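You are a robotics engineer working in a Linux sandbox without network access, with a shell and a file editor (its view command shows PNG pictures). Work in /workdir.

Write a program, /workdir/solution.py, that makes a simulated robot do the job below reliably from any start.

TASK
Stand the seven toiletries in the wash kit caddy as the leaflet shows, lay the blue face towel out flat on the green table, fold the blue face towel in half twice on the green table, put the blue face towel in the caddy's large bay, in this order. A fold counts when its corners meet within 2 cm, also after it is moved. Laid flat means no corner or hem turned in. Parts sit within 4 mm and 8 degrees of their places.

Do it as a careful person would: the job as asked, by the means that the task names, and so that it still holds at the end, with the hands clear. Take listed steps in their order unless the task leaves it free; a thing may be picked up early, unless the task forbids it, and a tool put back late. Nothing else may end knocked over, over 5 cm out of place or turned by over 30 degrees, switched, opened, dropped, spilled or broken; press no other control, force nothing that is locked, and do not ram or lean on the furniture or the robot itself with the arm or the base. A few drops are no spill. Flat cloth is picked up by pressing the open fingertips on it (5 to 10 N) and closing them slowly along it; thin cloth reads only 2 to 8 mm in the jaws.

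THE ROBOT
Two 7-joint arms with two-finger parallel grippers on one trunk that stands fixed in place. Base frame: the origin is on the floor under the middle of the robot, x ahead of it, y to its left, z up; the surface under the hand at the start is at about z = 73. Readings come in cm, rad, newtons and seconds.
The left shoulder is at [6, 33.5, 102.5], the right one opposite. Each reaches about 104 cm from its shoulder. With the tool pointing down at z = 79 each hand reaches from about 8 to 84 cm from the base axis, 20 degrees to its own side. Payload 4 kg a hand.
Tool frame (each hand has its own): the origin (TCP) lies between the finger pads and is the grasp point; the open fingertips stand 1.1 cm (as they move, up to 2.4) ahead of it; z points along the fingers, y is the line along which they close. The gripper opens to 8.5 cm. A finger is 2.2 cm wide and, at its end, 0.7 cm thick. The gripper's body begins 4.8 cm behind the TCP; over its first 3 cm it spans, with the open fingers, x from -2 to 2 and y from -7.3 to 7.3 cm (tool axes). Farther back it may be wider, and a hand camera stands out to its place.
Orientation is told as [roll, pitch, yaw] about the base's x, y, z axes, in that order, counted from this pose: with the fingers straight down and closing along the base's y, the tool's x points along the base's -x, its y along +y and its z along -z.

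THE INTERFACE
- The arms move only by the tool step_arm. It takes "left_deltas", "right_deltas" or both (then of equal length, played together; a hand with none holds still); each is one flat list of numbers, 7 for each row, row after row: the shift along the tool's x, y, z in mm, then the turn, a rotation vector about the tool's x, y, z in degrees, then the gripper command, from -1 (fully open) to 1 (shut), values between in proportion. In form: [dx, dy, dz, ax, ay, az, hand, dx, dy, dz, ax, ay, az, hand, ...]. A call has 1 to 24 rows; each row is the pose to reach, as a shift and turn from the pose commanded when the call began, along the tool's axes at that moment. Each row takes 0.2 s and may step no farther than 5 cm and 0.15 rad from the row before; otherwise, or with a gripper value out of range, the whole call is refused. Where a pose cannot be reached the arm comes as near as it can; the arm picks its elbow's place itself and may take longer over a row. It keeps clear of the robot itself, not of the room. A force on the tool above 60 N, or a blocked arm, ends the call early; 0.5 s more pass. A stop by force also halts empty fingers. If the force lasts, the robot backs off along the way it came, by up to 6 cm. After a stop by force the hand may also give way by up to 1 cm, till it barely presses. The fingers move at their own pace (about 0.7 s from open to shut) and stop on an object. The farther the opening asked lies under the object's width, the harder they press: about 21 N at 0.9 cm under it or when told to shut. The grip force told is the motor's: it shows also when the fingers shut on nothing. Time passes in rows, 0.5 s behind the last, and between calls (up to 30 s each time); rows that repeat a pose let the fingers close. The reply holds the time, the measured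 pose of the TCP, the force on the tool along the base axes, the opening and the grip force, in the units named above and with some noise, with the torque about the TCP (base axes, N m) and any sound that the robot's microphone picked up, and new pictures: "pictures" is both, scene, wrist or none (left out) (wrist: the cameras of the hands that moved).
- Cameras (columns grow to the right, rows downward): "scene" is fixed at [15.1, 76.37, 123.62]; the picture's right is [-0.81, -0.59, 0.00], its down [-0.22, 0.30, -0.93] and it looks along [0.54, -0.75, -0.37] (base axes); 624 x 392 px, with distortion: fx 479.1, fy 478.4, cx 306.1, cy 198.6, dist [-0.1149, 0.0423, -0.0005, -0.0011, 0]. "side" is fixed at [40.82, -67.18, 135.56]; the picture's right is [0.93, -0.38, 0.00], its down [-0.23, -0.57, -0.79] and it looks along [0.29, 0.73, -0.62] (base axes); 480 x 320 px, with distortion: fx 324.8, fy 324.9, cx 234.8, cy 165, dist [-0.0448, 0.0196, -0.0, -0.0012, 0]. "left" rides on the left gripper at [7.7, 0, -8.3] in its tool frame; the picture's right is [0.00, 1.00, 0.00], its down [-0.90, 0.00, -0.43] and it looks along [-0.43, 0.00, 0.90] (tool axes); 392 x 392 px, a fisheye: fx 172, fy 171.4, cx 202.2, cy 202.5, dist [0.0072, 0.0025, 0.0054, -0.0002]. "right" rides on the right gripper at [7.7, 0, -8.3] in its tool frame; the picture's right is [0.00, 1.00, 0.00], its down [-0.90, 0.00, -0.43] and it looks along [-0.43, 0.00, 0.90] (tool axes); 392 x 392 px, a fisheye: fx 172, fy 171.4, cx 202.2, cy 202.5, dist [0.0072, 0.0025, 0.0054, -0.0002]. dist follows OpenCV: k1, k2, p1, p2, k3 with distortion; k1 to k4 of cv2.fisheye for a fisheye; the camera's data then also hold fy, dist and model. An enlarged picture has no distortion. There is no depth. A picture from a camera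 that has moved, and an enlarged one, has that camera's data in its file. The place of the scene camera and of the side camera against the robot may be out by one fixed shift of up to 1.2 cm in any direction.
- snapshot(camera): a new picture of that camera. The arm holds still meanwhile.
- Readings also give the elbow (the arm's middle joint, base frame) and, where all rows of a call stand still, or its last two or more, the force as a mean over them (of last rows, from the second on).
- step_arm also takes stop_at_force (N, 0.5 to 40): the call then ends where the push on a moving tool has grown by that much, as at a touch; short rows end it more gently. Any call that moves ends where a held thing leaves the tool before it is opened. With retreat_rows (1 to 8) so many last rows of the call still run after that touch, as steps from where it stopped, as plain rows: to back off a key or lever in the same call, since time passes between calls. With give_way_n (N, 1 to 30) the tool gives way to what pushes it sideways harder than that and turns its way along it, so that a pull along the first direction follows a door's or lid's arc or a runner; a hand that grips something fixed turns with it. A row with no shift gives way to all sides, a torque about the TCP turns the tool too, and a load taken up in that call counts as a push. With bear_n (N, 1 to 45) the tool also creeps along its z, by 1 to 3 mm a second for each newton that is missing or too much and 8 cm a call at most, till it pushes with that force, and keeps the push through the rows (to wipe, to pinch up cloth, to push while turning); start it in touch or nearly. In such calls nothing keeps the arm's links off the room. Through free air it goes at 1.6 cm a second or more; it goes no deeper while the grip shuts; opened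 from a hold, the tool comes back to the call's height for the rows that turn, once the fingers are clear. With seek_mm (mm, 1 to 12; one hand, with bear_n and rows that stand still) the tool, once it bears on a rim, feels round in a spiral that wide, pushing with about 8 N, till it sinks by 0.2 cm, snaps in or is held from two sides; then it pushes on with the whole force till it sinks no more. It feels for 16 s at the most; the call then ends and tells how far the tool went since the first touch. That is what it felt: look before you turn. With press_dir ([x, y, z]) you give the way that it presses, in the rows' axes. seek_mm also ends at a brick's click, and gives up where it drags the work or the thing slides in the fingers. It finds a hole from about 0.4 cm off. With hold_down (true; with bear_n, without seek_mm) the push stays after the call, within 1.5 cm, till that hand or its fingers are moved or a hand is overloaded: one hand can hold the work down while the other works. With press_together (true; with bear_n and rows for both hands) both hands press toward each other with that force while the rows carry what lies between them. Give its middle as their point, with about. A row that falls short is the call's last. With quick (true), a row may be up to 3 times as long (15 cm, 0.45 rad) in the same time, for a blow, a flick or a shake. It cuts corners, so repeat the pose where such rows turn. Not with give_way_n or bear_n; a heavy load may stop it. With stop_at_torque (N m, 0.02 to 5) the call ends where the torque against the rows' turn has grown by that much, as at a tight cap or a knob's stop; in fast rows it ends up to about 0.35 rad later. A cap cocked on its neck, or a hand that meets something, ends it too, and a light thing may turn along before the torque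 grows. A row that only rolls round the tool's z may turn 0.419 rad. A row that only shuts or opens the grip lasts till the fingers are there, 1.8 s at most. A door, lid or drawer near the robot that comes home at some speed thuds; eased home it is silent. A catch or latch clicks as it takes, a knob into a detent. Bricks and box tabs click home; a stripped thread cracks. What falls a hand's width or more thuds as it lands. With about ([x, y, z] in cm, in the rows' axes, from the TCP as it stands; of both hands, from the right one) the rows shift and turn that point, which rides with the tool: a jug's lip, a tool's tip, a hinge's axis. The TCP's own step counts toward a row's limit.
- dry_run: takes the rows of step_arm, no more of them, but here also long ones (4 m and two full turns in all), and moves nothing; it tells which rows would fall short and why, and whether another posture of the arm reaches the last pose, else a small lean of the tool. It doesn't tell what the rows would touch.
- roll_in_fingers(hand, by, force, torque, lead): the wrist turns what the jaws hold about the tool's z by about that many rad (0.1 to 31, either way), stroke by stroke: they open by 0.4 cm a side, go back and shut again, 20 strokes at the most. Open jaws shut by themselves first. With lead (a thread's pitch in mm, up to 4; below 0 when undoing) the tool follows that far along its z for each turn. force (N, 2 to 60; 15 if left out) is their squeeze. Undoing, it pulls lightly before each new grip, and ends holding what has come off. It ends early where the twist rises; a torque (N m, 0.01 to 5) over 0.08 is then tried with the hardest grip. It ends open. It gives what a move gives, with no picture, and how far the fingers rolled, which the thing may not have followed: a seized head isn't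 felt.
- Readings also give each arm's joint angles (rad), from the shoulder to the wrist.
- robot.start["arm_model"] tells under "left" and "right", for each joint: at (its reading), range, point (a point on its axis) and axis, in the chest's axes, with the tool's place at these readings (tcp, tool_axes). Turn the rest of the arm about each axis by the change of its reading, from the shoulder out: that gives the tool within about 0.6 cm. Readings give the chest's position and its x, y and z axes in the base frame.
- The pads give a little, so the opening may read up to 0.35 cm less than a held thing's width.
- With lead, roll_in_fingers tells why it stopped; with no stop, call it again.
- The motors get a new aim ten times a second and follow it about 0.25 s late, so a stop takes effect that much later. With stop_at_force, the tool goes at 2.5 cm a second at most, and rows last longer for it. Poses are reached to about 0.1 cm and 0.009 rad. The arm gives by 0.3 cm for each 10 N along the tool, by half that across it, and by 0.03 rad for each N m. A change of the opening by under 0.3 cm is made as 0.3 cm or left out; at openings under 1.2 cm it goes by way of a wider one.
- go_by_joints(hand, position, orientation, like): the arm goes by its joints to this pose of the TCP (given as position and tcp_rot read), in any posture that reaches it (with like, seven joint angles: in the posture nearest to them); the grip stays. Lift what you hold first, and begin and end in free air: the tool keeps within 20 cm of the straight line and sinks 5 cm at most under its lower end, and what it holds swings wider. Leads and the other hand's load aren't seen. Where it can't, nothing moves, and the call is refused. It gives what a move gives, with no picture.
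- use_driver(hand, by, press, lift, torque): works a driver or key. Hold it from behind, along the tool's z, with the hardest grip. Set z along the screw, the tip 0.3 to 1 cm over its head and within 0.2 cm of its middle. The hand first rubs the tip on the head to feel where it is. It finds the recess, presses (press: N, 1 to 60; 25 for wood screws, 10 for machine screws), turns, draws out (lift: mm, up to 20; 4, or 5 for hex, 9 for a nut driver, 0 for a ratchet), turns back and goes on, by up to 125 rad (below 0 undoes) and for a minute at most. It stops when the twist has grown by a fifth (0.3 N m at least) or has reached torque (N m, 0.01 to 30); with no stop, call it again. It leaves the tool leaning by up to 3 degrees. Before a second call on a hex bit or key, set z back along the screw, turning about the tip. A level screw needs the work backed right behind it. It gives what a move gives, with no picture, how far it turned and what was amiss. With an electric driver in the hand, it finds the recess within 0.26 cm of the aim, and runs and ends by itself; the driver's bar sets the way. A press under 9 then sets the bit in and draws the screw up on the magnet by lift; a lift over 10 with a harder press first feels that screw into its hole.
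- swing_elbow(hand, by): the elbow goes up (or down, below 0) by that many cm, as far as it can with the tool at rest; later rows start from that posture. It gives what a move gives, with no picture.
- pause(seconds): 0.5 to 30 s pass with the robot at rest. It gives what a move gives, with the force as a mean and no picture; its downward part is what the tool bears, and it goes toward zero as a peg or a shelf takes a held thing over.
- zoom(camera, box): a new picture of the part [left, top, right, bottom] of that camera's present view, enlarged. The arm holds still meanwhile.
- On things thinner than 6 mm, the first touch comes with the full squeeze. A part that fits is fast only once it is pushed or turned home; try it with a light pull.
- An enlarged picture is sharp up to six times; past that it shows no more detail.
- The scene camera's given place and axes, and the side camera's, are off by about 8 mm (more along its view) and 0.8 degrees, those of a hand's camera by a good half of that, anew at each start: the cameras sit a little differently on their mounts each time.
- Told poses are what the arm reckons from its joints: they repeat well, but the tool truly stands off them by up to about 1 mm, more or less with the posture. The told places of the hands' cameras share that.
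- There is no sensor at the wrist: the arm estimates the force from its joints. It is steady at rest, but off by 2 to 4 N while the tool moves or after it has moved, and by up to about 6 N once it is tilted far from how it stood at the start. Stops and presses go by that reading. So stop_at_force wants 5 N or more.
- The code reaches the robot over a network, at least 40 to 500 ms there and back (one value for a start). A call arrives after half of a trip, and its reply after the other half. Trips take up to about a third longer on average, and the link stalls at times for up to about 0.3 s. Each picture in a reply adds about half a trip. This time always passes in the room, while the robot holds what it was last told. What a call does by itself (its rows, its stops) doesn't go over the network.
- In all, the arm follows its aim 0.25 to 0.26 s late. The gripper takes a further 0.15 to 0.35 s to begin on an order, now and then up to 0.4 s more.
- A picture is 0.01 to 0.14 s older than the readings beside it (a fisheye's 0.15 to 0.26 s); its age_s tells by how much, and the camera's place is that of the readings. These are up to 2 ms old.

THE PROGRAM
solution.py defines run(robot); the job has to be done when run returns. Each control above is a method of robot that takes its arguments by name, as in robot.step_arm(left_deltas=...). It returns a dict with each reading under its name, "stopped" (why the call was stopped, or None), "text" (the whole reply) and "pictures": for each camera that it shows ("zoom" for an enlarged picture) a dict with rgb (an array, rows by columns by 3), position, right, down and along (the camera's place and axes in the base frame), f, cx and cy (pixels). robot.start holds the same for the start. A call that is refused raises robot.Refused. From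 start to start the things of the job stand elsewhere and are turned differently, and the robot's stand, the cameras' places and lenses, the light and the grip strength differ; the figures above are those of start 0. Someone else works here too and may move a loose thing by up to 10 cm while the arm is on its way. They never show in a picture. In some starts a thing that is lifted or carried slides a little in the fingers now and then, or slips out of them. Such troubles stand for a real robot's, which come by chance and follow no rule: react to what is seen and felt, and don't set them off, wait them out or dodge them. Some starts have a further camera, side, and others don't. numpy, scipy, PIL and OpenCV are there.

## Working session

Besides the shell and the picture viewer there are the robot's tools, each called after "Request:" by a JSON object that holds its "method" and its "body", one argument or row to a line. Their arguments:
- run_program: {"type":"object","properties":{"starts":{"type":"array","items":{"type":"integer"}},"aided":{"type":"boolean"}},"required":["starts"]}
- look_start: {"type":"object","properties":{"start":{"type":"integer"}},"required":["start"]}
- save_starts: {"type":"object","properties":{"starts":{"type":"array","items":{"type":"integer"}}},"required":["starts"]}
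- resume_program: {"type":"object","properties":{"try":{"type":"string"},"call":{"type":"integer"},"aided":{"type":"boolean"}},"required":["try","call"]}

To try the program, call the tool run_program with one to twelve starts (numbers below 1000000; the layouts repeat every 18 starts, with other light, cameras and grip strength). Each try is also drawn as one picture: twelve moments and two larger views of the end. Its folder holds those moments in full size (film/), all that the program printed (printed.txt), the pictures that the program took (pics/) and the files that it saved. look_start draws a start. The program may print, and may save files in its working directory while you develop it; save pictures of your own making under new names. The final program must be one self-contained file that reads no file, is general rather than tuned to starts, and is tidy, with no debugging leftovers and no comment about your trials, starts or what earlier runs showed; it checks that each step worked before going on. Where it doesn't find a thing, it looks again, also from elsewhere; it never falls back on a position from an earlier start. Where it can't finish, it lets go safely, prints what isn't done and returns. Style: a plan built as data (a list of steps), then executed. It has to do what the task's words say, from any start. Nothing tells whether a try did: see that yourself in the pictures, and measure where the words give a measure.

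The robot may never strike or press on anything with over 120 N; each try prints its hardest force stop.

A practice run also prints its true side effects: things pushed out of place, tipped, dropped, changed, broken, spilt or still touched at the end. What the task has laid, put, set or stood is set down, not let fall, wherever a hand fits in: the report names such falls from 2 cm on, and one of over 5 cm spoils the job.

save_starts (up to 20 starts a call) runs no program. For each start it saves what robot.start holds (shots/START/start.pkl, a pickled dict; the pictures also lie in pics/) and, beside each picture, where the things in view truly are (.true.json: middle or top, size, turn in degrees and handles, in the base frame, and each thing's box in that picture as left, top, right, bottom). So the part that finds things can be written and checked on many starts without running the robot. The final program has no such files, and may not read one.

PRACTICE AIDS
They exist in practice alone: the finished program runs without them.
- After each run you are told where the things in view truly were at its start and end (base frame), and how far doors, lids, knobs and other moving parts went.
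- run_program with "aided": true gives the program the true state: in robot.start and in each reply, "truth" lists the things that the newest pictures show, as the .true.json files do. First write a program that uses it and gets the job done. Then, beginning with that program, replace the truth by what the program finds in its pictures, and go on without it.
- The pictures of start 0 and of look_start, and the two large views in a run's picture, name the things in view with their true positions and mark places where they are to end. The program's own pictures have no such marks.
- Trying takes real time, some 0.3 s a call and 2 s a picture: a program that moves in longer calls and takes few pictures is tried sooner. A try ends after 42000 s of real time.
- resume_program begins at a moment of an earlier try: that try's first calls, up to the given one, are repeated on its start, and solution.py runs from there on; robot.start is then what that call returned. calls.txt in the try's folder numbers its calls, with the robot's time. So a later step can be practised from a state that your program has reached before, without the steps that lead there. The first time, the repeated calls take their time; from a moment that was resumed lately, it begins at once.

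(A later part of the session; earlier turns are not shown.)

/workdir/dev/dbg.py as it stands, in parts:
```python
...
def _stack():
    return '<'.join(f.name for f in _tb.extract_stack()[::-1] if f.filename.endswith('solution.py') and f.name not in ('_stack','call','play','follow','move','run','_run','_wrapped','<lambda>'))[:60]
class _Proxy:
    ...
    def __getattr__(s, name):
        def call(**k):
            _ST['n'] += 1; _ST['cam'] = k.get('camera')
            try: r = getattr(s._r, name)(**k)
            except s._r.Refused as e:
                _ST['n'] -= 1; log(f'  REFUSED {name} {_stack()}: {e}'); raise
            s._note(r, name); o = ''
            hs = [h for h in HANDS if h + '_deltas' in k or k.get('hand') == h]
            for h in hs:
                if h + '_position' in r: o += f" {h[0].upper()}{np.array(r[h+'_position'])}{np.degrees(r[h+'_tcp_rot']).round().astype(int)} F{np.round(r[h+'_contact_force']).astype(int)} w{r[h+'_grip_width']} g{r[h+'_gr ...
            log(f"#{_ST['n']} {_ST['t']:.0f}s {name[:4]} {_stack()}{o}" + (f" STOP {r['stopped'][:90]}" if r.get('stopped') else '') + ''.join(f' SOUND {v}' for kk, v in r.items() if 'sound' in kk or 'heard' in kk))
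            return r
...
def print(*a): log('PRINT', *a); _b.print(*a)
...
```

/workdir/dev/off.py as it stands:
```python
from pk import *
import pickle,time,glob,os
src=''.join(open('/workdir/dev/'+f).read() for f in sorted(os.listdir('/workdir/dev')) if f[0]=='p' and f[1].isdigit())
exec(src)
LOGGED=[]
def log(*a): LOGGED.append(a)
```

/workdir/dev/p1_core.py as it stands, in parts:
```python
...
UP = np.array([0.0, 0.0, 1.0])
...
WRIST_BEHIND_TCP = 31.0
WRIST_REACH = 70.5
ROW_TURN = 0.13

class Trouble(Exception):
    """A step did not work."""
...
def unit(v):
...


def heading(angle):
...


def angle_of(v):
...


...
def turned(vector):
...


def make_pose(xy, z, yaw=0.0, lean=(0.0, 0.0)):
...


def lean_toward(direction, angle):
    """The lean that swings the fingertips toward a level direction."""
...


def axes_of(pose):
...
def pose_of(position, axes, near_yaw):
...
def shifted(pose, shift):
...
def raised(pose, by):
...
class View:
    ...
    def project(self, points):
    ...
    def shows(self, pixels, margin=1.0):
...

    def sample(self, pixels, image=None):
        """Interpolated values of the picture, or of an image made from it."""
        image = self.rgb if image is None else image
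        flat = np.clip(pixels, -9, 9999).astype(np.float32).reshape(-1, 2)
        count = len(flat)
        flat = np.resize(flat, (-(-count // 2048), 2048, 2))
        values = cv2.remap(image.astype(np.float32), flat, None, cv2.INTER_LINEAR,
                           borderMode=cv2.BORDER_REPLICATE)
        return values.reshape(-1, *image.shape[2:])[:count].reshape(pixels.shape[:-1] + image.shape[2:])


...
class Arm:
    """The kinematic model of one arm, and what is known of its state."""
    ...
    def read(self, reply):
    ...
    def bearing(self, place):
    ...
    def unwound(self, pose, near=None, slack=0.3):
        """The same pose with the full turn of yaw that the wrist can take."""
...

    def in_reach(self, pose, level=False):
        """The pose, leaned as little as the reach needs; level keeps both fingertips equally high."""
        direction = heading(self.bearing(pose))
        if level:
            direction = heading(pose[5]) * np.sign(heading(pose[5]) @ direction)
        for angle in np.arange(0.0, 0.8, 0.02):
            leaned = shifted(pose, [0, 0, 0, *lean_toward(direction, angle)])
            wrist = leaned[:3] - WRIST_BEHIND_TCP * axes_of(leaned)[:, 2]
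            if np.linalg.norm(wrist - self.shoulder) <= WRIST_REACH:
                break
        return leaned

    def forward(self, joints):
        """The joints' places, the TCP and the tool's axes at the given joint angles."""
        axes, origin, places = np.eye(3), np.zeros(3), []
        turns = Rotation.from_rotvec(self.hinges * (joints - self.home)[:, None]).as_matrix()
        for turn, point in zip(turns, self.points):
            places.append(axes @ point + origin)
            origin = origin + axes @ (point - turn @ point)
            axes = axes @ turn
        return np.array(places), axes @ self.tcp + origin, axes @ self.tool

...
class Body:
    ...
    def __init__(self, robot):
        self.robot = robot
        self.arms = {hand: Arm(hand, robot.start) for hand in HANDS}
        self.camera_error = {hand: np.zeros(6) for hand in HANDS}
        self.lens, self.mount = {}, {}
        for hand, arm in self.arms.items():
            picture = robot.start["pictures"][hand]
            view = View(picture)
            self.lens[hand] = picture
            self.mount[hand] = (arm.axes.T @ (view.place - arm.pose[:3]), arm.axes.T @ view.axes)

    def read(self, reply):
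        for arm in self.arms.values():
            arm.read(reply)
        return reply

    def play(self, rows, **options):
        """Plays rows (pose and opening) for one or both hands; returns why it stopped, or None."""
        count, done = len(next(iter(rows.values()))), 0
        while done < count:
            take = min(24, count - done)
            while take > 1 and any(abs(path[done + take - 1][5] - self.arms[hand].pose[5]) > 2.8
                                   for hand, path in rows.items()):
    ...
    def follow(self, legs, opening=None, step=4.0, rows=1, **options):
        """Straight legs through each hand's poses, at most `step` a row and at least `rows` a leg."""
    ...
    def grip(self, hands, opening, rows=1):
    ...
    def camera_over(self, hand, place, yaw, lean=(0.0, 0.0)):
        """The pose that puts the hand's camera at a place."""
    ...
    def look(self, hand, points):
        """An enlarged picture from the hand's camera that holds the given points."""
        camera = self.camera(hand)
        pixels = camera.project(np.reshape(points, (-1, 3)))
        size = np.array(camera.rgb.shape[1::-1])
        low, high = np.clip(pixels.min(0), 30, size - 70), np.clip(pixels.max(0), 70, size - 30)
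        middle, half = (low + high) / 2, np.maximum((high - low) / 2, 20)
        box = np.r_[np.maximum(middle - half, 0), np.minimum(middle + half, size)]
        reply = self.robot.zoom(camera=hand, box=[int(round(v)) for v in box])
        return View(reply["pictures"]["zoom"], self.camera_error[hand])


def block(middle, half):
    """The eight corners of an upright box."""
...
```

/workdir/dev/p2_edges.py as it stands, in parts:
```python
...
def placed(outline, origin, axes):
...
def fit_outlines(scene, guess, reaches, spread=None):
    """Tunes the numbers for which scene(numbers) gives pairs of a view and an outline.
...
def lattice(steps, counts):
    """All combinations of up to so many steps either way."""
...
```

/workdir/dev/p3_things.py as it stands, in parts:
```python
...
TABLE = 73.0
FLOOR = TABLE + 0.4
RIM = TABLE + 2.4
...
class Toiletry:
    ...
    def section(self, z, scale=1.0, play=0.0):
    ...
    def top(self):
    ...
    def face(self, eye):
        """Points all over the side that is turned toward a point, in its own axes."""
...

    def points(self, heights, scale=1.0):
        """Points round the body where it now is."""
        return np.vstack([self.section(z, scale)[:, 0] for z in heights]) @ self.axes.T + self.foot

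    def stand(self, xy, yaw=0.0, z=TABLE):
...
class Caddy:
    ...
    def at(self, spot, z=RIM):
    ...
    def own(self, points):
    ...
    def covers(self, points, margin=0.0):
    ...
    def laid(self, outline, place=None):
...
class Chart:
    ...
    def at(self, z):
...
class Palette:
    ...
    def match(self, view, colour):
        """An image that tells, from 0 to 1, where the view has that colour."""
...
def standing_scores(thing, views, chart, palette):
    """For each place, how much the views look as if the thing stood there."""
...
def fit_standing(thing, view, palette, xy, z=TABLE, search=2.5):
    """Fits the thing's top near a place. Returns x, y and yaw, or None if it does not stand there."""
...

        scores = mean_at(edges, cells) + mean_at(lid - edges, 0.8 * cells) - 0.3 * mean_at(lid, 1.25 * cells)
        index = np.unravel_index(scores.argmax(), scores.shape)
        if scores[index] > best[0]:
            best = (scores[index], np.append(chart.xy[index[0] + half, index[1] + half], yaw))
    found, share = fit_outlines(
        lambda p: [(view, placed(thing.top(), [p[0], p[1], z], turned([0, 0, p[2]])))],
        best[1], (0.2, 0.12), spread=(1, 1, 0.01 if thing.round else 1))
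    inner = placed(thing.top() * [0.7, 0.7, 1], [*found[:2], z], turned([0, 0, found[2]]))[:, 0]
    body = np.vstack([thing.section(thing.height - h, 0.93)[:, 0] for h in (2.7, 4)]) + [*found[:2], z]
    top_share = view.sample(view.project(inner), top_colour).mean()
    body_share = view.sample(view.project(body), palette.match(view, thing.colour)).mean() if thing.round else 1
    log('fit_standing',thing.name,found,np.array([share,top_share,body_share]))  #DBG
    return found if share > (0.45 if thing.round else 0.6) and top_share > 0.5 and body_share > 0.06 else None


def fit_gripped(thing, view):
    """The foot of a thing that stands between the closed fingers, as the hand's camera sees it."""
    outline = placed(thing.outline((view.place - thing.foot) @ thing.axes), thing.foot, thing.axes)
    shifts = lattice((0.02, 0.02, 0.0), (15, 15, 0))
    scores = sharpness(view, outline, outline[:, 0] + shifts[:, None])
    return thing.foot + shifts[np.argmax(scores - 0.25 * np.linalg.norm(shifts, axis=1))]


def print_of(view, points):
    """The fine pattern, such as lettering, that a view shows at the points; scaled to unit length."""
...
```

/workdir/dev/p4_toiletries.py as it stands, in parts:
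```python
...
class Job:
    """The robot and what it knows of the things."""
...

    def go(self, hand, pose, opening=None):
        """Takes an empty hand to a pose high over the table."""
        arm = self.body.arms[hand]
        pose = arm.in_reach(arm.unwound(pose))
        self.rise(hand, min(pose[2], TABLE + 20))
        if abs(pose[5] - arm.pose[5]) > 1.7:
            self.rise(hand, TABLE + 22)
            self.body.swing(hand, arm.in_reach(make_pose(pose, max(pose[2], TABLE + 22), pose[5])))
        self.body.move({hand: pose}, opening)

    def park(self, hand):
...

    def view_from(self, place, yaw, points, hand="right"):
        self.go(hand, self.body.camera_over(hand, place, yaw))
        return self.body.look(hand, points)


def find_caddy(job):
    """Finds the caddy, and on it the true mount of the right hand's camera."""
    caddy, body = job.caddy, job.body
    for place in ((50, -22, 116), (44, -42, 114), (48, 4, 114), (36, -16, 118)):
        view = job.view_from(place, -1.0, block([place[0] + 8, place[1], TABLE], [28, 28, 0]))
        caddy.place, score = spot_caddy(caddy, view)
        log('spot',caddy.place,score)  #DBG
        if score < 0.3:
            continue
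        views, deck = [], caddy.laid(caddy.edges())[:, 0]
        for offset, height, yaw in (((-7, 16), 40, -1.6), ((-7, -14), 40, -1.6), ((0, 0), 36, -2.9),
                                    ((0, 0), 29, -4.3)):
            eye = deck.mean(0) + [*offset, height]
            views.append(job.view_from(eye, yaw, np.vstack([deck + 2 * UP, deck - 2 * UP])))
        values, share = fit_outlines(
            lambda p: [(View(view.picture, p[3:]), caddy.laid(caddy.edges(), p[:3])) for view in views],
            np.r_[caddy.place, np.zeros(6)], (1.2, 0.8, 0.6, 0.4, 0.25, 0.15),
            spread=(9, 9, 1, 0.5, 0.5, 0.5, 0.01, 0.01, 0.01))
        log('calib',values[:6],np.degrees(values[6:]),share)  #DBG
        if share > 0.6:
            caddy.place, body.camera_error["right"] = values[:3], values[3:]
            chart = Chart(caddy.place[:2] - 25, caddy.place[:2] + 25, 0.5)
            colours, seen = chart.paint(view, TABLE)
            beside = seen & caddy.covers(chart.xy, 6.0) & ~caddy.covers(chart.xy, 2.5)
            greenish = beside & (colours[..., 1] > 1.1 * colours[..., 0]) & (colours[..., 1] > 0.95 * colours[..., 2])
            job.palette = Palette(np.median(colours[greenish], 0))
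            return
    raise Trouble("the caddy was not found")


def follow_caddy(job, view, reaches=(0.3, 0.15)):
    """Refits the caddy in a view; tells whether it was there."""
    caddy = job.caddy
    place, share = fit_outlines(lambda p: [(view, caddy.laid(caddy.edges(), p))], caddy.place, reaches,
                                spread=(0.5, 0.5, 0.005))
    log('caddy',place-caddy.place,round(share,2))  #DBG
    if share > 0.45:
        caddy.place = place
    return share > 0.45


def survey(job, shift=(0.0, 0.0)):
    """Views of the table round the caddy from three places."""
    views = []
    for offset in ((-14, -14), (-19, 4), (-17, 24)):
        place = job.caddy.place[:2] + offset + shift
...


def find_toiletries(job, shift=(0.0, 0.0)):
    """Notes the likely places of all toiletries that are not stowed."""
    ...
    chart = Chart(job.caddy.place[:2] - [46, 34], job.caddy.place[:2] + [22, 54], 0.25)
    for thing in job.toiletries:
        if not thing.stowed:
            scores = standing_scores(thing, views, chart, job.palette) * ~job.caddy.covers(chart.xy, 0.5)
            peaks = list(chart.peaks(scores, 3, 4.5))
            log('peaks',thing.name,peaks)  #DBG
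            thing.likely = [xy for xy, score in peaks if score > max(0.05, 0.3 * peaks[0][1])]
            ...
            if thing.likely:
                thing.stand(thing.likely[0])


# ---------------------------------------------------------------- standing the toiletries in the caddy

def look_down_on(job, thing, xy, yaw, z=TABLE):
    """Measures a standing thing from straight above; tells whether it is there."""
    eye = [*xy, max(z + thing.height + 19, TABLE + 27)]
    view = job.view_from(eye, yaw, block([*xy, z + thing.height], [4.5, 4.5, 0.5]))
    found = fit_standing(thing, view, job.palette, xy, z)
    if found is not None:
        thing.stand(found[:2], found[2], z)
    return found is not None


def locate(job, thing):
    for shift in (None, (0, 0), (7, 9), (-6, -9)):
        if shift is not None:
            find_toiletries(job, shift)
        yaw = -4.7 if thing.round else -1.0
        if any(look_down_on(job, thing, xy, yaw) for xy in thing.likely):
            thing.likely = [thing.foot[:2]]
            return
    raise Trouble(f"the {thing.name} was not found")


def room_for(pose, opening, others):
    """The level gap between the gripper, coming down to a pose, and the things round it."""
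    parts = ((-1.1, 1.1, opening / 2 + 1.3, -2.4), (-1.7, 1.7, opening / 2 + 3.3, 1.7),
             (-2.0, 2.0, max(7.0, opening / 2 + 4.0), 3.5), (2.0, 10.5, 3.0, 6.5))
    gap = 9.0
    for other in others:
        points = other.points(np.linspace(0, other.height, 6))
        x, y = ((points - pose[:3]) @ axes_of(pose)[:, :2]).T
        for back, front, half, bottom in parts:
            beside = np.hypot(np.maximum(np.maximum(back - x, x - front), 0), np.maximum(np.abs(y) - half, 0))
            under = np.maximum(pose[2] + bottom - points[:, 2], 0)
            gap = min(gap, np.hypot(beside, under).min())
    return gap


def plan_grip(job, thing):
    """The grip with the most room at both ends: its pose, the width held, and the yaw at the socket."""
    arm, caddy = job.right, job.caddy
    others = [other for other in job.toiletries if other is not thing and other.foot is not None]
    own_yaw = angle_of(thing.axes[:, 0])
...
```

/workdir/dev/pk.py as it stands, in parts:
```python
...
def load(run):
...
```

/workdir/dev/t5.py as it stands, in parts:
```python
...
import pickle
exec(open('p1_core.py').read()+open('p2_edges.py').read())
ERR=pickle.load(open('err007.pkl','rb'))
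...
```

View /workdir/dev/a.png

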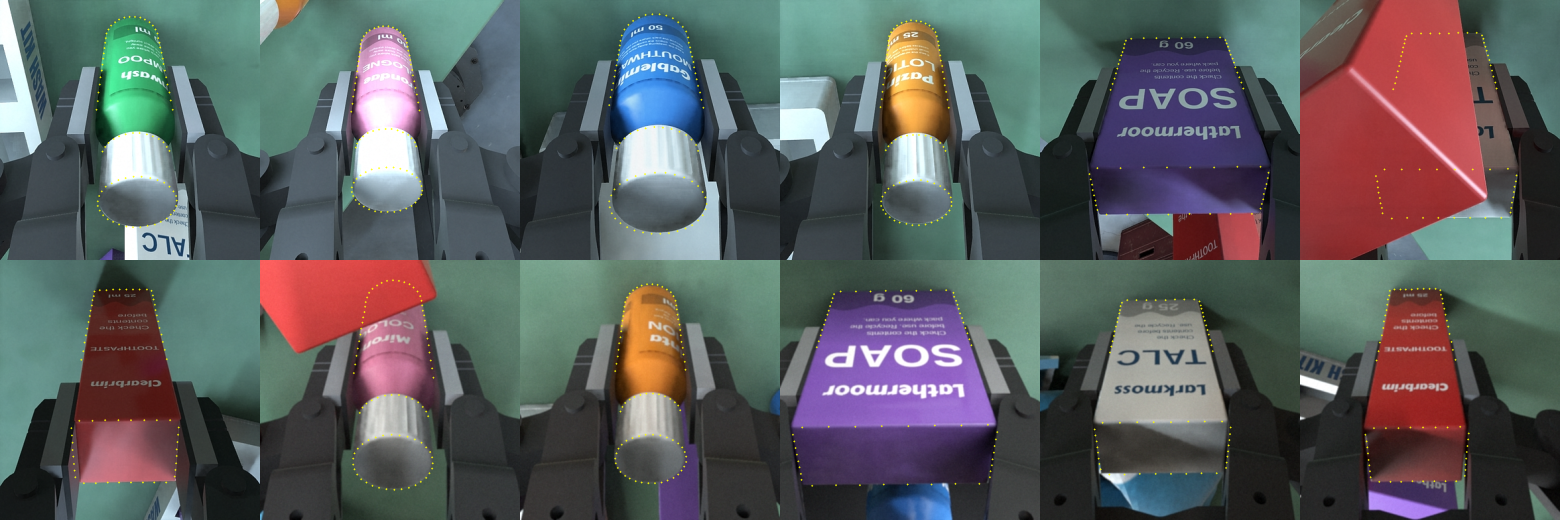

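```bash
cd /workdir/dev; python3 - <<'E'
from off import *
st=pickle.load(open('../shots/7/start.pkl','rb')); a=Arm('right',st); print(a.limits.T)
for q4 in (0,.3,.5,2.3,2.4,2.45,2.5,2.57):
    q=a.joints.copy(); q[3]=q4; pl,t,ax=a.forward(q); print(q4,np.linalg.norm(t-31*ax[:,2]-a.shoulder).round(1),np.linalg.norm(pl[5]-t).round(1),end=' | ')
E
python3 - <<'E'
s=open('p1_core.py').read()
s=s.replace("WRIST_REACH = 70.5\n","WRIST_REACH = (26.6, 70.5)\n")
a=s.index("    def in_reach(self"); b=s.index("    def forward(self")
s=s[:a]+'''    def stretch(self, pose):
        """How far the wrist would have to go out beyond its reach (above 0) or in (below 0)."""
        distance = np.linalg.norm(pose[:3] - WRIST_BEHIND_TCP * axes_of(pose)[:, 2] - self.shoulder)
        return distance - np.clip(distance, *WRIST_REACH)

    def in_reach(self, pose, level=False):
        """The pose, leaned as little as the reach needs; level keeps both fingertips equally high."""
        direction = heading(self.bearing(pose)) * np.sign(self.stretch(pose))
        if level:
            direction = heading(pose[5]) * np.sign(heading(pose[5]) @ direction)
        for angle in np.arange(0.0, 0.8, 0.03):
            leaned = shifted(pose, [0, 0, 0, *lean_toward(direction, angle)])
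            if self.stretch(leaned) == 0:
                break
        return leaned

'''+s[b:]
s=s.replace('''        self.lens, self.mount = {}, {}
''','''        self.lens, self.mount, self.at_rest = {}, {}, True
''')
s=s.replace('''            arm.read(reply)
        return reply
''','''            arm.read(reply)
        self.at_rest = False
        return reply

    def rest(self):
        if not self.at_rest:
            self.read(self.robot.pause(seconds=0.5))
            self.at_rest = True
''')
s=s.replace('''        camera = self.camera(hand)
        pixels''','''        self.rest()
        camera = self.camera(hand)
        pixels''')
s=s.replace('''    def sample(self, pixels''','''    def hides(self, bodies, points):
        """Which points lie behind one of the bodies, each given by points round it."""
        mask = np.zeros(self.rgb.shape[:2], np.uint8)
        for body in bodies:
            body = body[(body - self.place) @ self.axes[:, 2] > 1.0]
            if len(body):
                cv2.fillConvexPoly(mask, cv2.convexHull(np.int32(self.project(body))), 1)
        return self.sample(self.project(points), cv2.dilate(mask, np.ones((7, 7)))) > 0

    def sample(self, pixels''')
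open('p1_core.py','w').write(s)

s=open('p3_things.py').read()
s=s.replace('''    def points(self, heights, scale=1.0):
        """Points round the body where it now is."""
        return np.vstack([self.section(z, scale)[:, 0] for z in heights]) @ self.axes.T + self.foot
''','''    def hull(self):
        """Points all round it, where it now is."""
        rounds = [self.section(z)[:, 0] for z in np.linspace(0.0, self.height, 7)]
        if not self.round:
            rounds.append(block([0, 0, self.height / 2], self.size / 2))
        return np.vstack(rounds) @ self.axes.T + self.foot
''')
a=s.index("    inner = placed(thing.top()"); b=s.index("def fit_gripped")
s=s[:a]+'''    log('fit_standing',thing.name,found,round(share,2))  #DBG
    fits = share > (0.45 if thing.round else 0.6)
    return found if fits and shows_colours(thing, view, palette, [*found[:2], z], found[2]) else None


def shows_colours(thing, view, palette, foot, yaw):
    """Whether the view has the thing's colours where it would stand."""
    def share(points, colour):
        return view.sample(view.project(points @ turned([0, 0, yaw]).T + foot), palette.match(view, colour)).mean()

    body = np.vstack([thing.section(thing.height - depth, 0.93)[:, 0] for depth in (2.7, 4.0)])
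    log('colours',round(share(thing.top()[:, 0] * [0.7, 0.7, 1], thing.top_colour),2),round(share(body, thing.colour),2))  #DBG
    return (share(thing.top()[:, 0] * [0.7, 0.7, 1], thing.top_colour) > 0.65
            and (not thing.round or share(body, thing.colour) > 0.06))


'''+s[b:]
open('p3_things.py','w').write(s)

s=open('p4_toiletries.py').read()
s=s.replace('''        for offset, height, yaw in (((-7, 16), 40, -1.6), ((-7, -14), 40, -1.6), ((0, 0), 36, -2.9),
                                    ((0, 0), 29, -4.3)):''','''        for offset, height, yaw in (((-7, 16), 40, -1.2), ((-7, -14), 40, -1.2), ((0, 0), 21, -1.2),
                                    ((0, 0), 30, -2.8), ((0, 0), 21, -4.4)):''')
s=s.replace('''    def view_from(self''','''    def others(self, thing=None):
        return [other.hull() for other in self.toiletries if other is not thing and other.foot is not None]

    def view_from(self''')
a=s.index("def follow_caddy"); b=s.index("def survey")
s=s[:a]+'''def follow_caddy(job, view):
    """Refits the caddy in a view of the right hand; tells whether it was there."""
    caddy, arm = job.caddy, job.right
    gripper = [block([0, 0, -low - 2], [front, half, 2]) @ arm.axes.T + arm.pose[:3]
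               for _, front, half, low in gripper_parts(arm.opening)[:3]]
    edges = caddy.edges()
    points = caddy.laid(edges)[:, 0]
    edges = edges[view.shows(view.project(points), 8) & ~view.hides(job.others() + gripper, points)]
    if len(edges) < 6:
        return False
    place, share = fit_outlines(lambda p: [(view, caddy.laid(edges, p))], caddy.place, (0.3, 0.15),
                                spread=(0.1, 0.1, 0.002))
    log('caddy',place-caddy.place,round(share,2),len(edges))  #DBG
    if share > 0.45:
        caddy.place = place
    return share > 0.45


'''+s[b:]
s=s.replace('''    for thing in job.toiletries:
        if not thing.stowed:
            scores = standing_scores(thing, views, chart, job.palette) * ~job.caddy.covers(chart.xy, 0.5)
''','''    free = ~job.caddy.covers(chart.xy, 0.5)
    for thing in sorted(job.toiletries, key=lambda thing: thing.colour == "white"):
        if not thing.stowed:
            scores = standing_scores(thing, views, chart, job.palette) * free
''').replace('''                thing.stand(thing.likely[0])
''','''                thing.stand(thing.likely[0])
                free &= np.linalg.norm(chart.xy - thing.likely[0], axis=2) > 2.4
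''').replace("log('peaks',thing.name,peaks)","log('peaks',thing.name,np.array([[*p,s] for p,s in peaks]).ravel())")
a=s.index("def look_down_on")
s=s[:a]+'''def look_down_on(job, thing, xy, yaw, z=TABLE):
    """Measures a standing thing from straight above; tells whether it is there."""
    eye = [*xy, max(z + thing.height + 17, TABLE + 26)]
    view = job.view_from(eye, yaw, block([*xy, z + thing.height], [4.5, 4.5, 0.5]))
    found = fit_standing(thing, view, job.palette, xy, z)
    if found is not None:
        thing.stand(found[:2], found[2], z)
    return found is not None


def locate(job, thing):
    for shift in (None, (0, 0), (7, 9), (-6, -9)):
        if shift is not None:
            find_toiletries(job, shift)
        if any(look_down_on(job, thing, xy, job.right.pose[5]) for xy in thing.likely):
            thing.likely = [thing.foot[:2]]
            return
    raise Trouble(f"the {thing.name} was not found")


def gripper_parts(opening):
    """Fingers, knuckles, body and camera: from and to along the tool's x, half width, lowest point."""
    return [(-1.1, 1.1, opening / 2 + 1.3, -2.4), (-1.7, 1.7, opening / 2 + 3.3, 1.7),
            (-2.0, 2.0, max(7.0, opening / 2 + 4.0), 3.5), (2.0, 10.5, 3.0, 6.5)]


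def room_for(poses, parts, bodies):
    """The least gap between the parts, at any of the poses or above them, and the bodies."""
    points, gap = np.vstack([np.zeros((1, 3)), *bodies]), 9.0
    for pose in poses:
        x, y, z = ((points - pose[:3]) @ axes_of(pose)).T
        for back, front, half, low in parts:
            beyond = np.maximum([np.maximum(back - x, x - front), np.abs(y) - half, low + z], 0)
            gap = min(gap, np.sqrt((beyond ** 2).sum(0).min()))
    return gap


def plan_grip(job, thing):
    """The grip with the most room at both ends: its pose, the width held, and the yaw at the socket."""
    arm, caddy, others = job.right, job.caddy, job.others(thing)
    own_yaw = angle_of(thing.axes[:, 0])
    if thing.round:
        ways = [(yaw, thing.size[0], -1.5 * np.pi, 0.0) for yaw in np.arange(-np.pi, np.pi, 0.13)]
    else:
        ways = [(own_yaw + np.pi * k + turn, thing.size[side], end, 0.35 * side)
                for k in (0, 1) for side, turn, end in ((0, np.pi / 2, 0.0), (1, 0.0, -1.5 * np.pi))]
    grips = []
    for yaw, width, end_yaw, cost in ways:
        end_yaw += caddy.place[2]
        for depth in (2.7, 2.0) if thing.round else (2.7, 1.7, 0.7, -0.2):
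            pose = arm.unwound(make_pose(thing.foot, thing.foot[2] + thing.height - depth, yaw), end_yaw, slack=0.0)
            pose = arm.in_reach(pose, level=True)
            lean = turned([0, 0, end_yaw - pose[5]])[:2, :2] @ pose[3:5]
            end = make_pose(caddy.at(thing.socket), FLOOR + thing.height - depth, end_yaw, lean)
            room = min(room_for([pose], gripper_parts(width + 1.0), others),
                       1.5 * room_for([end], gripper_parts(width + 0.7), others))
            in_sight = room_for([pose], [(2.0, 6.0, 0.5, -1.0)], others) > 0.5
            merit = (min(room, 0.9) + 0.1 * min(room, 2) + 0.1 * depth + 0.15 * in_sight - cost
                     - 0.07 * abs(pose[5] - end_yaw) - 2 * np.linalg.norm(lean))
            if room > 0.1 and arm.stretch(pose) == 0:
                grips.append((merit, pose, width, end_yaw))
    if not grips:
        raise Trouble(f"there is no room to take the {thing.name}")
    log('grip',thing.name,max(grips, key=lambda grip: grip[0]))  #DBG
    return max(grips, key=lambda grip: grip[0])[1:]


def settle(job, pose, within=0.04):
    """Nudges the right hand till a point 5 cm beyond its fingers is at its place."""
    arm = job.right
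    for _ in range(4):
        miss = arm.pose[:3] + 5 * arm.axes[:, 2] - pose[:3] - 5 * axes_of(pose)[:, 2]
        if np.linalg.norm(miss[:2]) < within and job.body.miss("right", pose) < 0.25:
            break
        job.body.follow({"right": pose}, rows=2)


def pick(job, thing):
    """Grips a standing toiletry; returns the hold and the yaw for its socket."""
    body, arm = job.body, job.right
    pose, width, end_yaw = plan_grip(job, thing)
    if abs(pose[5] - arm.pose[5]) > 0.7:
        job.go("right", body.camera_over("right", [*thing.foot[:2], body.camera("right").place[2]], pose[5]), pose[5])
        if not look_down_on(job, thing, thing.foot[:2], pose[5], thing.foot[2]):
            raise Trouble(f"the {thing.name} has moved")
        pose, width, end_yaw = plan_grip(job, thing)
    hover = raised(pose, thing.foot[2] + thing.height + 3.2 - pose[2])
    body.move({"right": [arm.in_reach(raised(hover, 4.0)), arm.in_reach(hover)]}, width + 1.0)
    view = body.look("right", block(thing.foot + UP * (thing.height - 1), [3.2, 3.2, 2.0]))
    if not shows_colours(thing, view, job.palette, thing.foot, angle_of(thing.axes[:, 0])):
        raise Trouble(f"the {thing.name} has moved")
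    body.follow({"right": pose}, step=0.5, stop_at_force=10)
    if body.miss("right", pose) > 0.6:
        raise Trouble(f"the fingers did not get round the {thing.name}")
    settle(job, pose, 0.06)
    body.grip(["right"], width - 0.6, rows=3)
    if not width - 0.4 < arm.opening < width + 0.3:
        raise Trouble(f"the {thing.name} is not in the fingers")
    return Hold(job, thing, width), end_yaw


class Hold:
    """A toiletry in the right hand: its foot and axes in the tool's axes, and the print on its face."""

    def __init__(self, job, thing, width):
        self.job, self.arm, self.thing, self.width = job, job.right, thing, width
        self.taken_from, self.pattern = thing.foot, None
        view = self.picture()
        if self.in_sight(view):
            thing.foot = fit_gripped(thing, view)
        self.foot, self.axes = (thing.foot - self.arm.pose[:3]) @ self.arm.axes, self.arm.axes.T @ thing.axes
        self.face = (self.face_in(view) - self.arm.pose[:3]) @ self.arm.axes
        log('gripped',self.foot,self.in_sight(view))  #DBG
        self.check(view)

    def picture(self, also=()):
        thing = self.thing
        return self.job.body.look("right", [*(thing.hull() + (thing.hull() - thing.hull().mean(0)) * 0.25), *also])

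    def face_in(self, view):
        thing = self.thing
        return thing.face((view.place - thing.foot) @ thing.axes) @ thing.axes.T + thing.foot

    def in_sight(self, view):
        nearer = [hull for hull in self.job.others(self.thing) if (hull.mean(0) - self.thing.foot) @ self.arm.axes[:, 0] > 1]
        return view.hides(nearer, self.face_in(view)).mean() < 0.15

    def carry_along(self):
        """Brings the thing's noted place up to date with the hand's."""
        self.thing.foot, self.thing.axes = self.arm.pose[:3] + self.arm.axes @ self.foot, self.arm.axes @ self.axes
        if self.arm.opening < self.width - 0.4:
            raise Trouble(f"the {self.thing.name} slipped out of the fingers")
        return self.thing.foot

    def check(self, view):
        """Notes how far the thing has slid along the pads since its print was first seen."""
        def slid(points, slides):
            turns = turned(np.multiply.outer(slides[..., 2], [0.0, 1.0, 0.0]))
            return points @ np.swapaxes(turns, -1, -2) + (slides[..., :2] @ np.eye(3)[[0, 2]])[..., None, :]

        def seen(points):
            return print_of(view, points @ self.arm.axes.T + self.arm.pose[:3])

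        if not self.in_sight(view):
            return
        if self.pattern is None:
            self.pattern = seen(self.face)
            return
        best = np.zeros(3)
        for steps, counts, skip in (((0.12, 0.12, 0.03), (9, 12, 4), 4), ((0.04, 0.04, 0.008), (4, 4, 4), 2),
                                    ((0.015, 0.015, 0.003), (3, 3, 3), 2)):
            slides, pattern = best + lattice(steps, counts), unit(self.pattern[::skip])
            scores = seen(slid(self.face[::skip], slides)) @ pattern
            best = slides[np.argmax(scores - np.abs(slides) @ [0.08, 0.08, 0.8])]
        log('slide',best*[1,1,57.3],round(scores.max(),2),round(seen(self.face[::skip]) @ pattern,2))  #DBG
        if scores.max() > max(0.5, seen(self.face[::skip]) @ pattern + 0.2):
            self.foot, self.face = slid(self.foot[None], best)[0], slid(self.face, best)
            self.axes = turned([0.0, best[2], 0.0]) @ self.axes
            self.carry_along()
            log('SLID',self.foot)  #DBG

    def pose_for(self, foot, yaw):
        """The tool's pose that stands the thing upright at a place, with the fingers closing as at this yaw."""
        up = self.axes[:, 2]
        across = unit(np.array([0.0, 1.0, 0.0]) - up[1] * up)
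        axes = turned([0.0, 0.0, yaw]) @ np.array([np.cross(across, up), across, up])
        return pose_of(foot - axes @ self.foot, axes, yaw)

    def move(self, poses, step=2.0):
        stopped = self.job.body.follow({"right": poses}, step=step)
        self.carry_along()
        if stopped or self.job.body.miss("right", np.atleast_2d(poses)[-1]) > 1.0:
            raise Trouble(stopped or f"the {self.thing.name} could not be carried")

    def lower(self, by, step, force):
        """Lowers the thing till it bears on something; returns the height of its foot."""
        self.job.body.follow({"right": raised(self.arm.pose, -by)}, step=step, stop_at_force=force)
        return self.carry_along()[2]

    def carry(self, xy, yaw):
        """Carries the thing, no higher than is needed, to stand above a place."""
        others = self.job.others(self.thing)
        radius = np.linalg.norm(self.thing.size[:2]) / 2 if not self.thing.round else self.width / 2
        half = min(radius, self.thing.size[:2].sum() / 2 - self.width / 2) + abs(self.foot[0])
        parts = gripper_parts(self.width) + [(-half, half, self.width / 2, -self.foot[2])]
        here = self.carry_along()
        detours = sorted(((here[:2] + xy) / 2 + shift for shift in lattice((4.0, 4.0), (4, 4))),
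                         key=lambda via: np.linalg.norm(via - here[:2]) + np.linalg.norm(via - xy))
        detours = [via for via in detours if (via > np.minimum(here[:2], xy) - 0.1).all() and via[0] < max(here[0], xy[0]) + 4]
        for z in TABLE + np.array([4.3, 8.6, 10.2, 12.0]):
            start, end = raised(self.arm.pose, max(z - here[2], 0.0)), self.hold_at([*xy, z], yaw)
            need = 0.8 * min(1.2, room_for([start, end], parts, others))
            for via in detours[:25]:
                middle = np.append(via, (start + end)[2:] / 2)
                way = [*np.linspace(start, middle, 16), *np.linspace(middle, end, 16)]
                if all(room_for([pose], parts, others) > need for pose in way):
                    log('carry',z,via)  #DBG
                    return self.move([start, middle, end])
        raise Trouble(f"there is no way for the {self.thing.name}")

    def hold_at(self, foot, yaw):
        return self.pose_for(np.array(foot), yaw)

    def release(self):
        body, arm = self.job.body, self.arm
        body.grip(["right"], self.width + 0.7, rows=2)
        body.move({"right": arm.in_reach(raised(arm.pose, 6.5), level=True)}, step=1.5)


def insert(job, hold, yaw):
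    thing, caddy = hold.thing, job.caddy
    hold.carry(caddy.at(thing.socket)[:2], yaw)
    for gap in (1.9, 0.6):
        pose = hold.pose_for(caddy.at(thing.socket, RIM + gap), yaw)
        hold.move(pose, step=1.0)
        settle(job, pose, 0.1)
        view = hold.picture(block(caddy.at(thing.socket), [5.5, 5.5, 0]))
        hold.carry_along()
        hold.check(view)
        if not follow_caddy(job, view):
            raise Trouble("the caddy has moved")
    settle(job, hold.pose_for(caddy.at(thing.socket, RIM + 0.3), yaw), 0.03)
    if hold.lower(1.0, 0.15, 7) > RIM - 0.4:
        log('SEEK',thing.foot-caddy.at(thing.socket),job.right.force)  #DBG
        job.body.follow({"right": job.right.pose}, rows=4, bear_n=10, seek_mm=4)
    log('entered',hold.carry_along()-caddy.at(thing.socket),job.right.force)  #DBG
    if hold.lower(hold.carry_along()[2] - FLOOR + 0.1, 0.3, 9) > FLOOR + 0.9:
        raise Trouble(f"the {thing.name} did not go into its socket")
    hold.release()


def is_stowed(job, thing):
    socket = job.caddy.at(thing.socket)[:2]
    thing.stowed = (look_down_on(job, thing, socket, job.right.pose[5], FLOOR)
                    and np.linalg.norm(thing.foot[:2] - socket) < 0.4)
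    log('stowed',thing.name,thing.stowed,job.caddy.own(thing.foot)-thing.socket)  #DBG
    return thing.stowed


def stand_in_caddy(job, thing):
    locate(job, thing)
    insert(job, *pick(job, thing))
    if not is_stowed(job, thing):
        raise Trouble(f"the {thing.name} does not stand in its socket")
'''
s=s.replace('''    def go(self, hand, pose, opening=None):
        """Takes an empty hand to a pose high over the table."""
        arm = self.body.arms[hand]
        pose = arm.in_reach(arm.unwound(pose))''','''    def go(self, hand, pose, near=None, opening=None):
        """Takes an empty hand to a pose high over the table."""
        arm = self.body.arms[hand]
        pose = arm.in_reach(arm.unwound(pose, near))''')
s=s.replace("self.hold_at([*xy, z], yaw)","self.pose_for(np.append(xy, z), yaw)").replace('''    def hold_at(self, foot, yaw):
        return self.pose_for(np.array(foot), yaw)

''','')
open('p4_toiletries.py','w').write(s)
E
cat > e5.py <<'E'


def run(robot):
    job=Job(robot); job.park('left'); find_caddy(job); bad=[]
    for thing in job.toiletries:
        for k in range(2):
            try:
                stand_in_caddy(job,thing); break
            except Trouble as t:
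                log('TROUBLE',t); bad.append(str(t)[:40]); job.body.look('right',block(job.right.pose[:3]-3*UP,[9,9,4]))
                if job.right.asked<job.right.opening-.1:
                    job.body.follow({'right':raised(job.right.pose,-9)},step=.4,stop_at_force=7)
                job.body.grip(['right'],job.right.opening+.8,2); thing.likely=[]
                if is_stowed(job,thing): break
    print(sum(t.stowed for t in job.toiletries),bad)
E
python3 - <<'E'
s=open('dbg.py').read()
s=s.replace("""            log(f"#{_ST['n']}""","""            if name != 'pause': log(f"#{_ST['n']}""")
s=s.replace("not in ('_stack',","not in ('<genexpr>','look','view_from','stand_in_caddy','_stack',")
open('dbg.py','w').write(s)
E
sed -i 's/p,w,e=plan_grip(job,th); o+=.*/p,w,e=plan_grip(job,th); o+=f" | {w} d{73+th.height-p[2]:.1f} {np.degrees(p[5]-e):.0f} l{np.degrees(np.hypot(*p[3:5])):.0f}"/' t7.py; python3 t7.py | sed 's/ d2.7//g; s/ l0//g'; cd ..;  dev/mk.sh dev/p1_core.py dev/p2_edges.py dev/p3_things.py dev/p4_toiletries.py dev/e5.py dev/dbg.py
```

```text
[[-3.05 -2.2  -3.05  0.03 -3.05 -2.04 -3.05]
 [ 3.05  2.2   3.05  2.53  3.05  2.04  3.05]]
0 73.5 31.0 | 0.3 72.8 31.0 | 0.5 71.4 31.0 | 2.3 32.0 31.0 | 2.4 28.9 31.0 | 2.45 27.3 31.0 | 2.5 25.7 31.0 | 2.57 23.6 31.0 | 0 | 2.8 -47 | 2.8 -2 | 3.3 28 | 2.4 28 | 5.0 -31 | 3.8 -122 | 2.4 58 0.3
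1 | 2.8 -49 | 2.8 4 | 3.3 11 | 2.4 4 | 5.0 13 | 3.8 -99 | 3.0 d-0.2 -92 0.3
2 | 2.8 -3 | 2.8 19 | 3.3 -3 | 2.4 -3 | 5.0 -133 | 3.8 -21 | 3.0 d-0.2 41 0.3
3 | 2.8 1 | 2.8 1 | 3.3 1 | 2.4 1 | 5.0 6 | 3.8 -112 | 3.0 d-0.2 -25 0.3
4 | 2.8 -21 | 2.8 1 | 3.3 1 | 2.4 38 | 5.0 1 | 3.8 -29 | 3.0 d-0.2 -90 0.3
5 | 2.8 -2 | 2.8 58 | 3.3 -2 | 2.4 -2 | 5.0 -122 | 3.8 -109 | 3.0 d-0.2 -80 0.3
6 | 2.8 -2 | 2.8 28 | 3.3 -2 | 2.4 -2 | 5.0 -126 | 3.8 -109 | 3.0 d-0.2 -73 0.3
7 | 2.8 -2 | 2.8 28 | 3.3 d2.0 -54 l9 | 2.4 -2 | 5.0 -172 | 3.8 32 | 3.0 d-0.2 23 0.4
8 | 2.8 1 | 2.8 38 | 3.3 1 | 2.4 1 | 5.0 -14 | 3.8 -66 | 3.0 d-0.2 -86 0.3
9 | 2.8 -12 | 2.8 3 | 3.3 3 | 2.4 3 | 5.0 -85 | 3.8 3 | 3.0 d-0.2 -71 0.3
10 | 2.8 89 | 2.8 21 | 3.3 -1 | 2.4 -1 | 5.0 -79 | 3.8 -37 | 3.0 d-0.2 -17 0.3
11 | 2.8 -1 | 2.8 -1 | 3.3 -1 | 2.4 -1 | 5.0 -110 | 3.8 -18 | 3.0 d-0.2 -9 0.2
12 | 2.8 3 | 2.8 3 | 3.3 -42 | 2.4 3 | 5.0 -125 | 3.8 16 | 2.4 32 0.2
13 | 2.8 -2 | 2.8 -2 | 3.3 20 | 2.4 -2 | 5.0 -91 | 3.8 30 | 3.0 d-0.2 -104 0.2
14 | 2.8 37 | 2.8 -75 | 3.3 -30 | 2.4 -0 | 5.0 -184 | 3.8 10 | 2.4 13 0.2
15 | 2.8 -17 | 2.8 -69 | 3.3 -2 | 2.4 -2 | 5.0 d-0.2 22 | 3.8 -281 | 3.0 d-0.2 -62 0.2
16 | 2.8 12 | 2.8 -3 | 3.3 -3 | 2.4 -3 | 5.0 -6 | 3.8 -40 | 3.0 d-0.2 -85 0.2
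17 | 2.8 -47 | 2.8 -2 | 3.3 -47 | 2.4 -9 | 5.0 d1.7 -72 | 3.8 -131 | 3.0 d-0.2 -39 0.4
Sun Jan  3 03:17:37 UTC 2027
```

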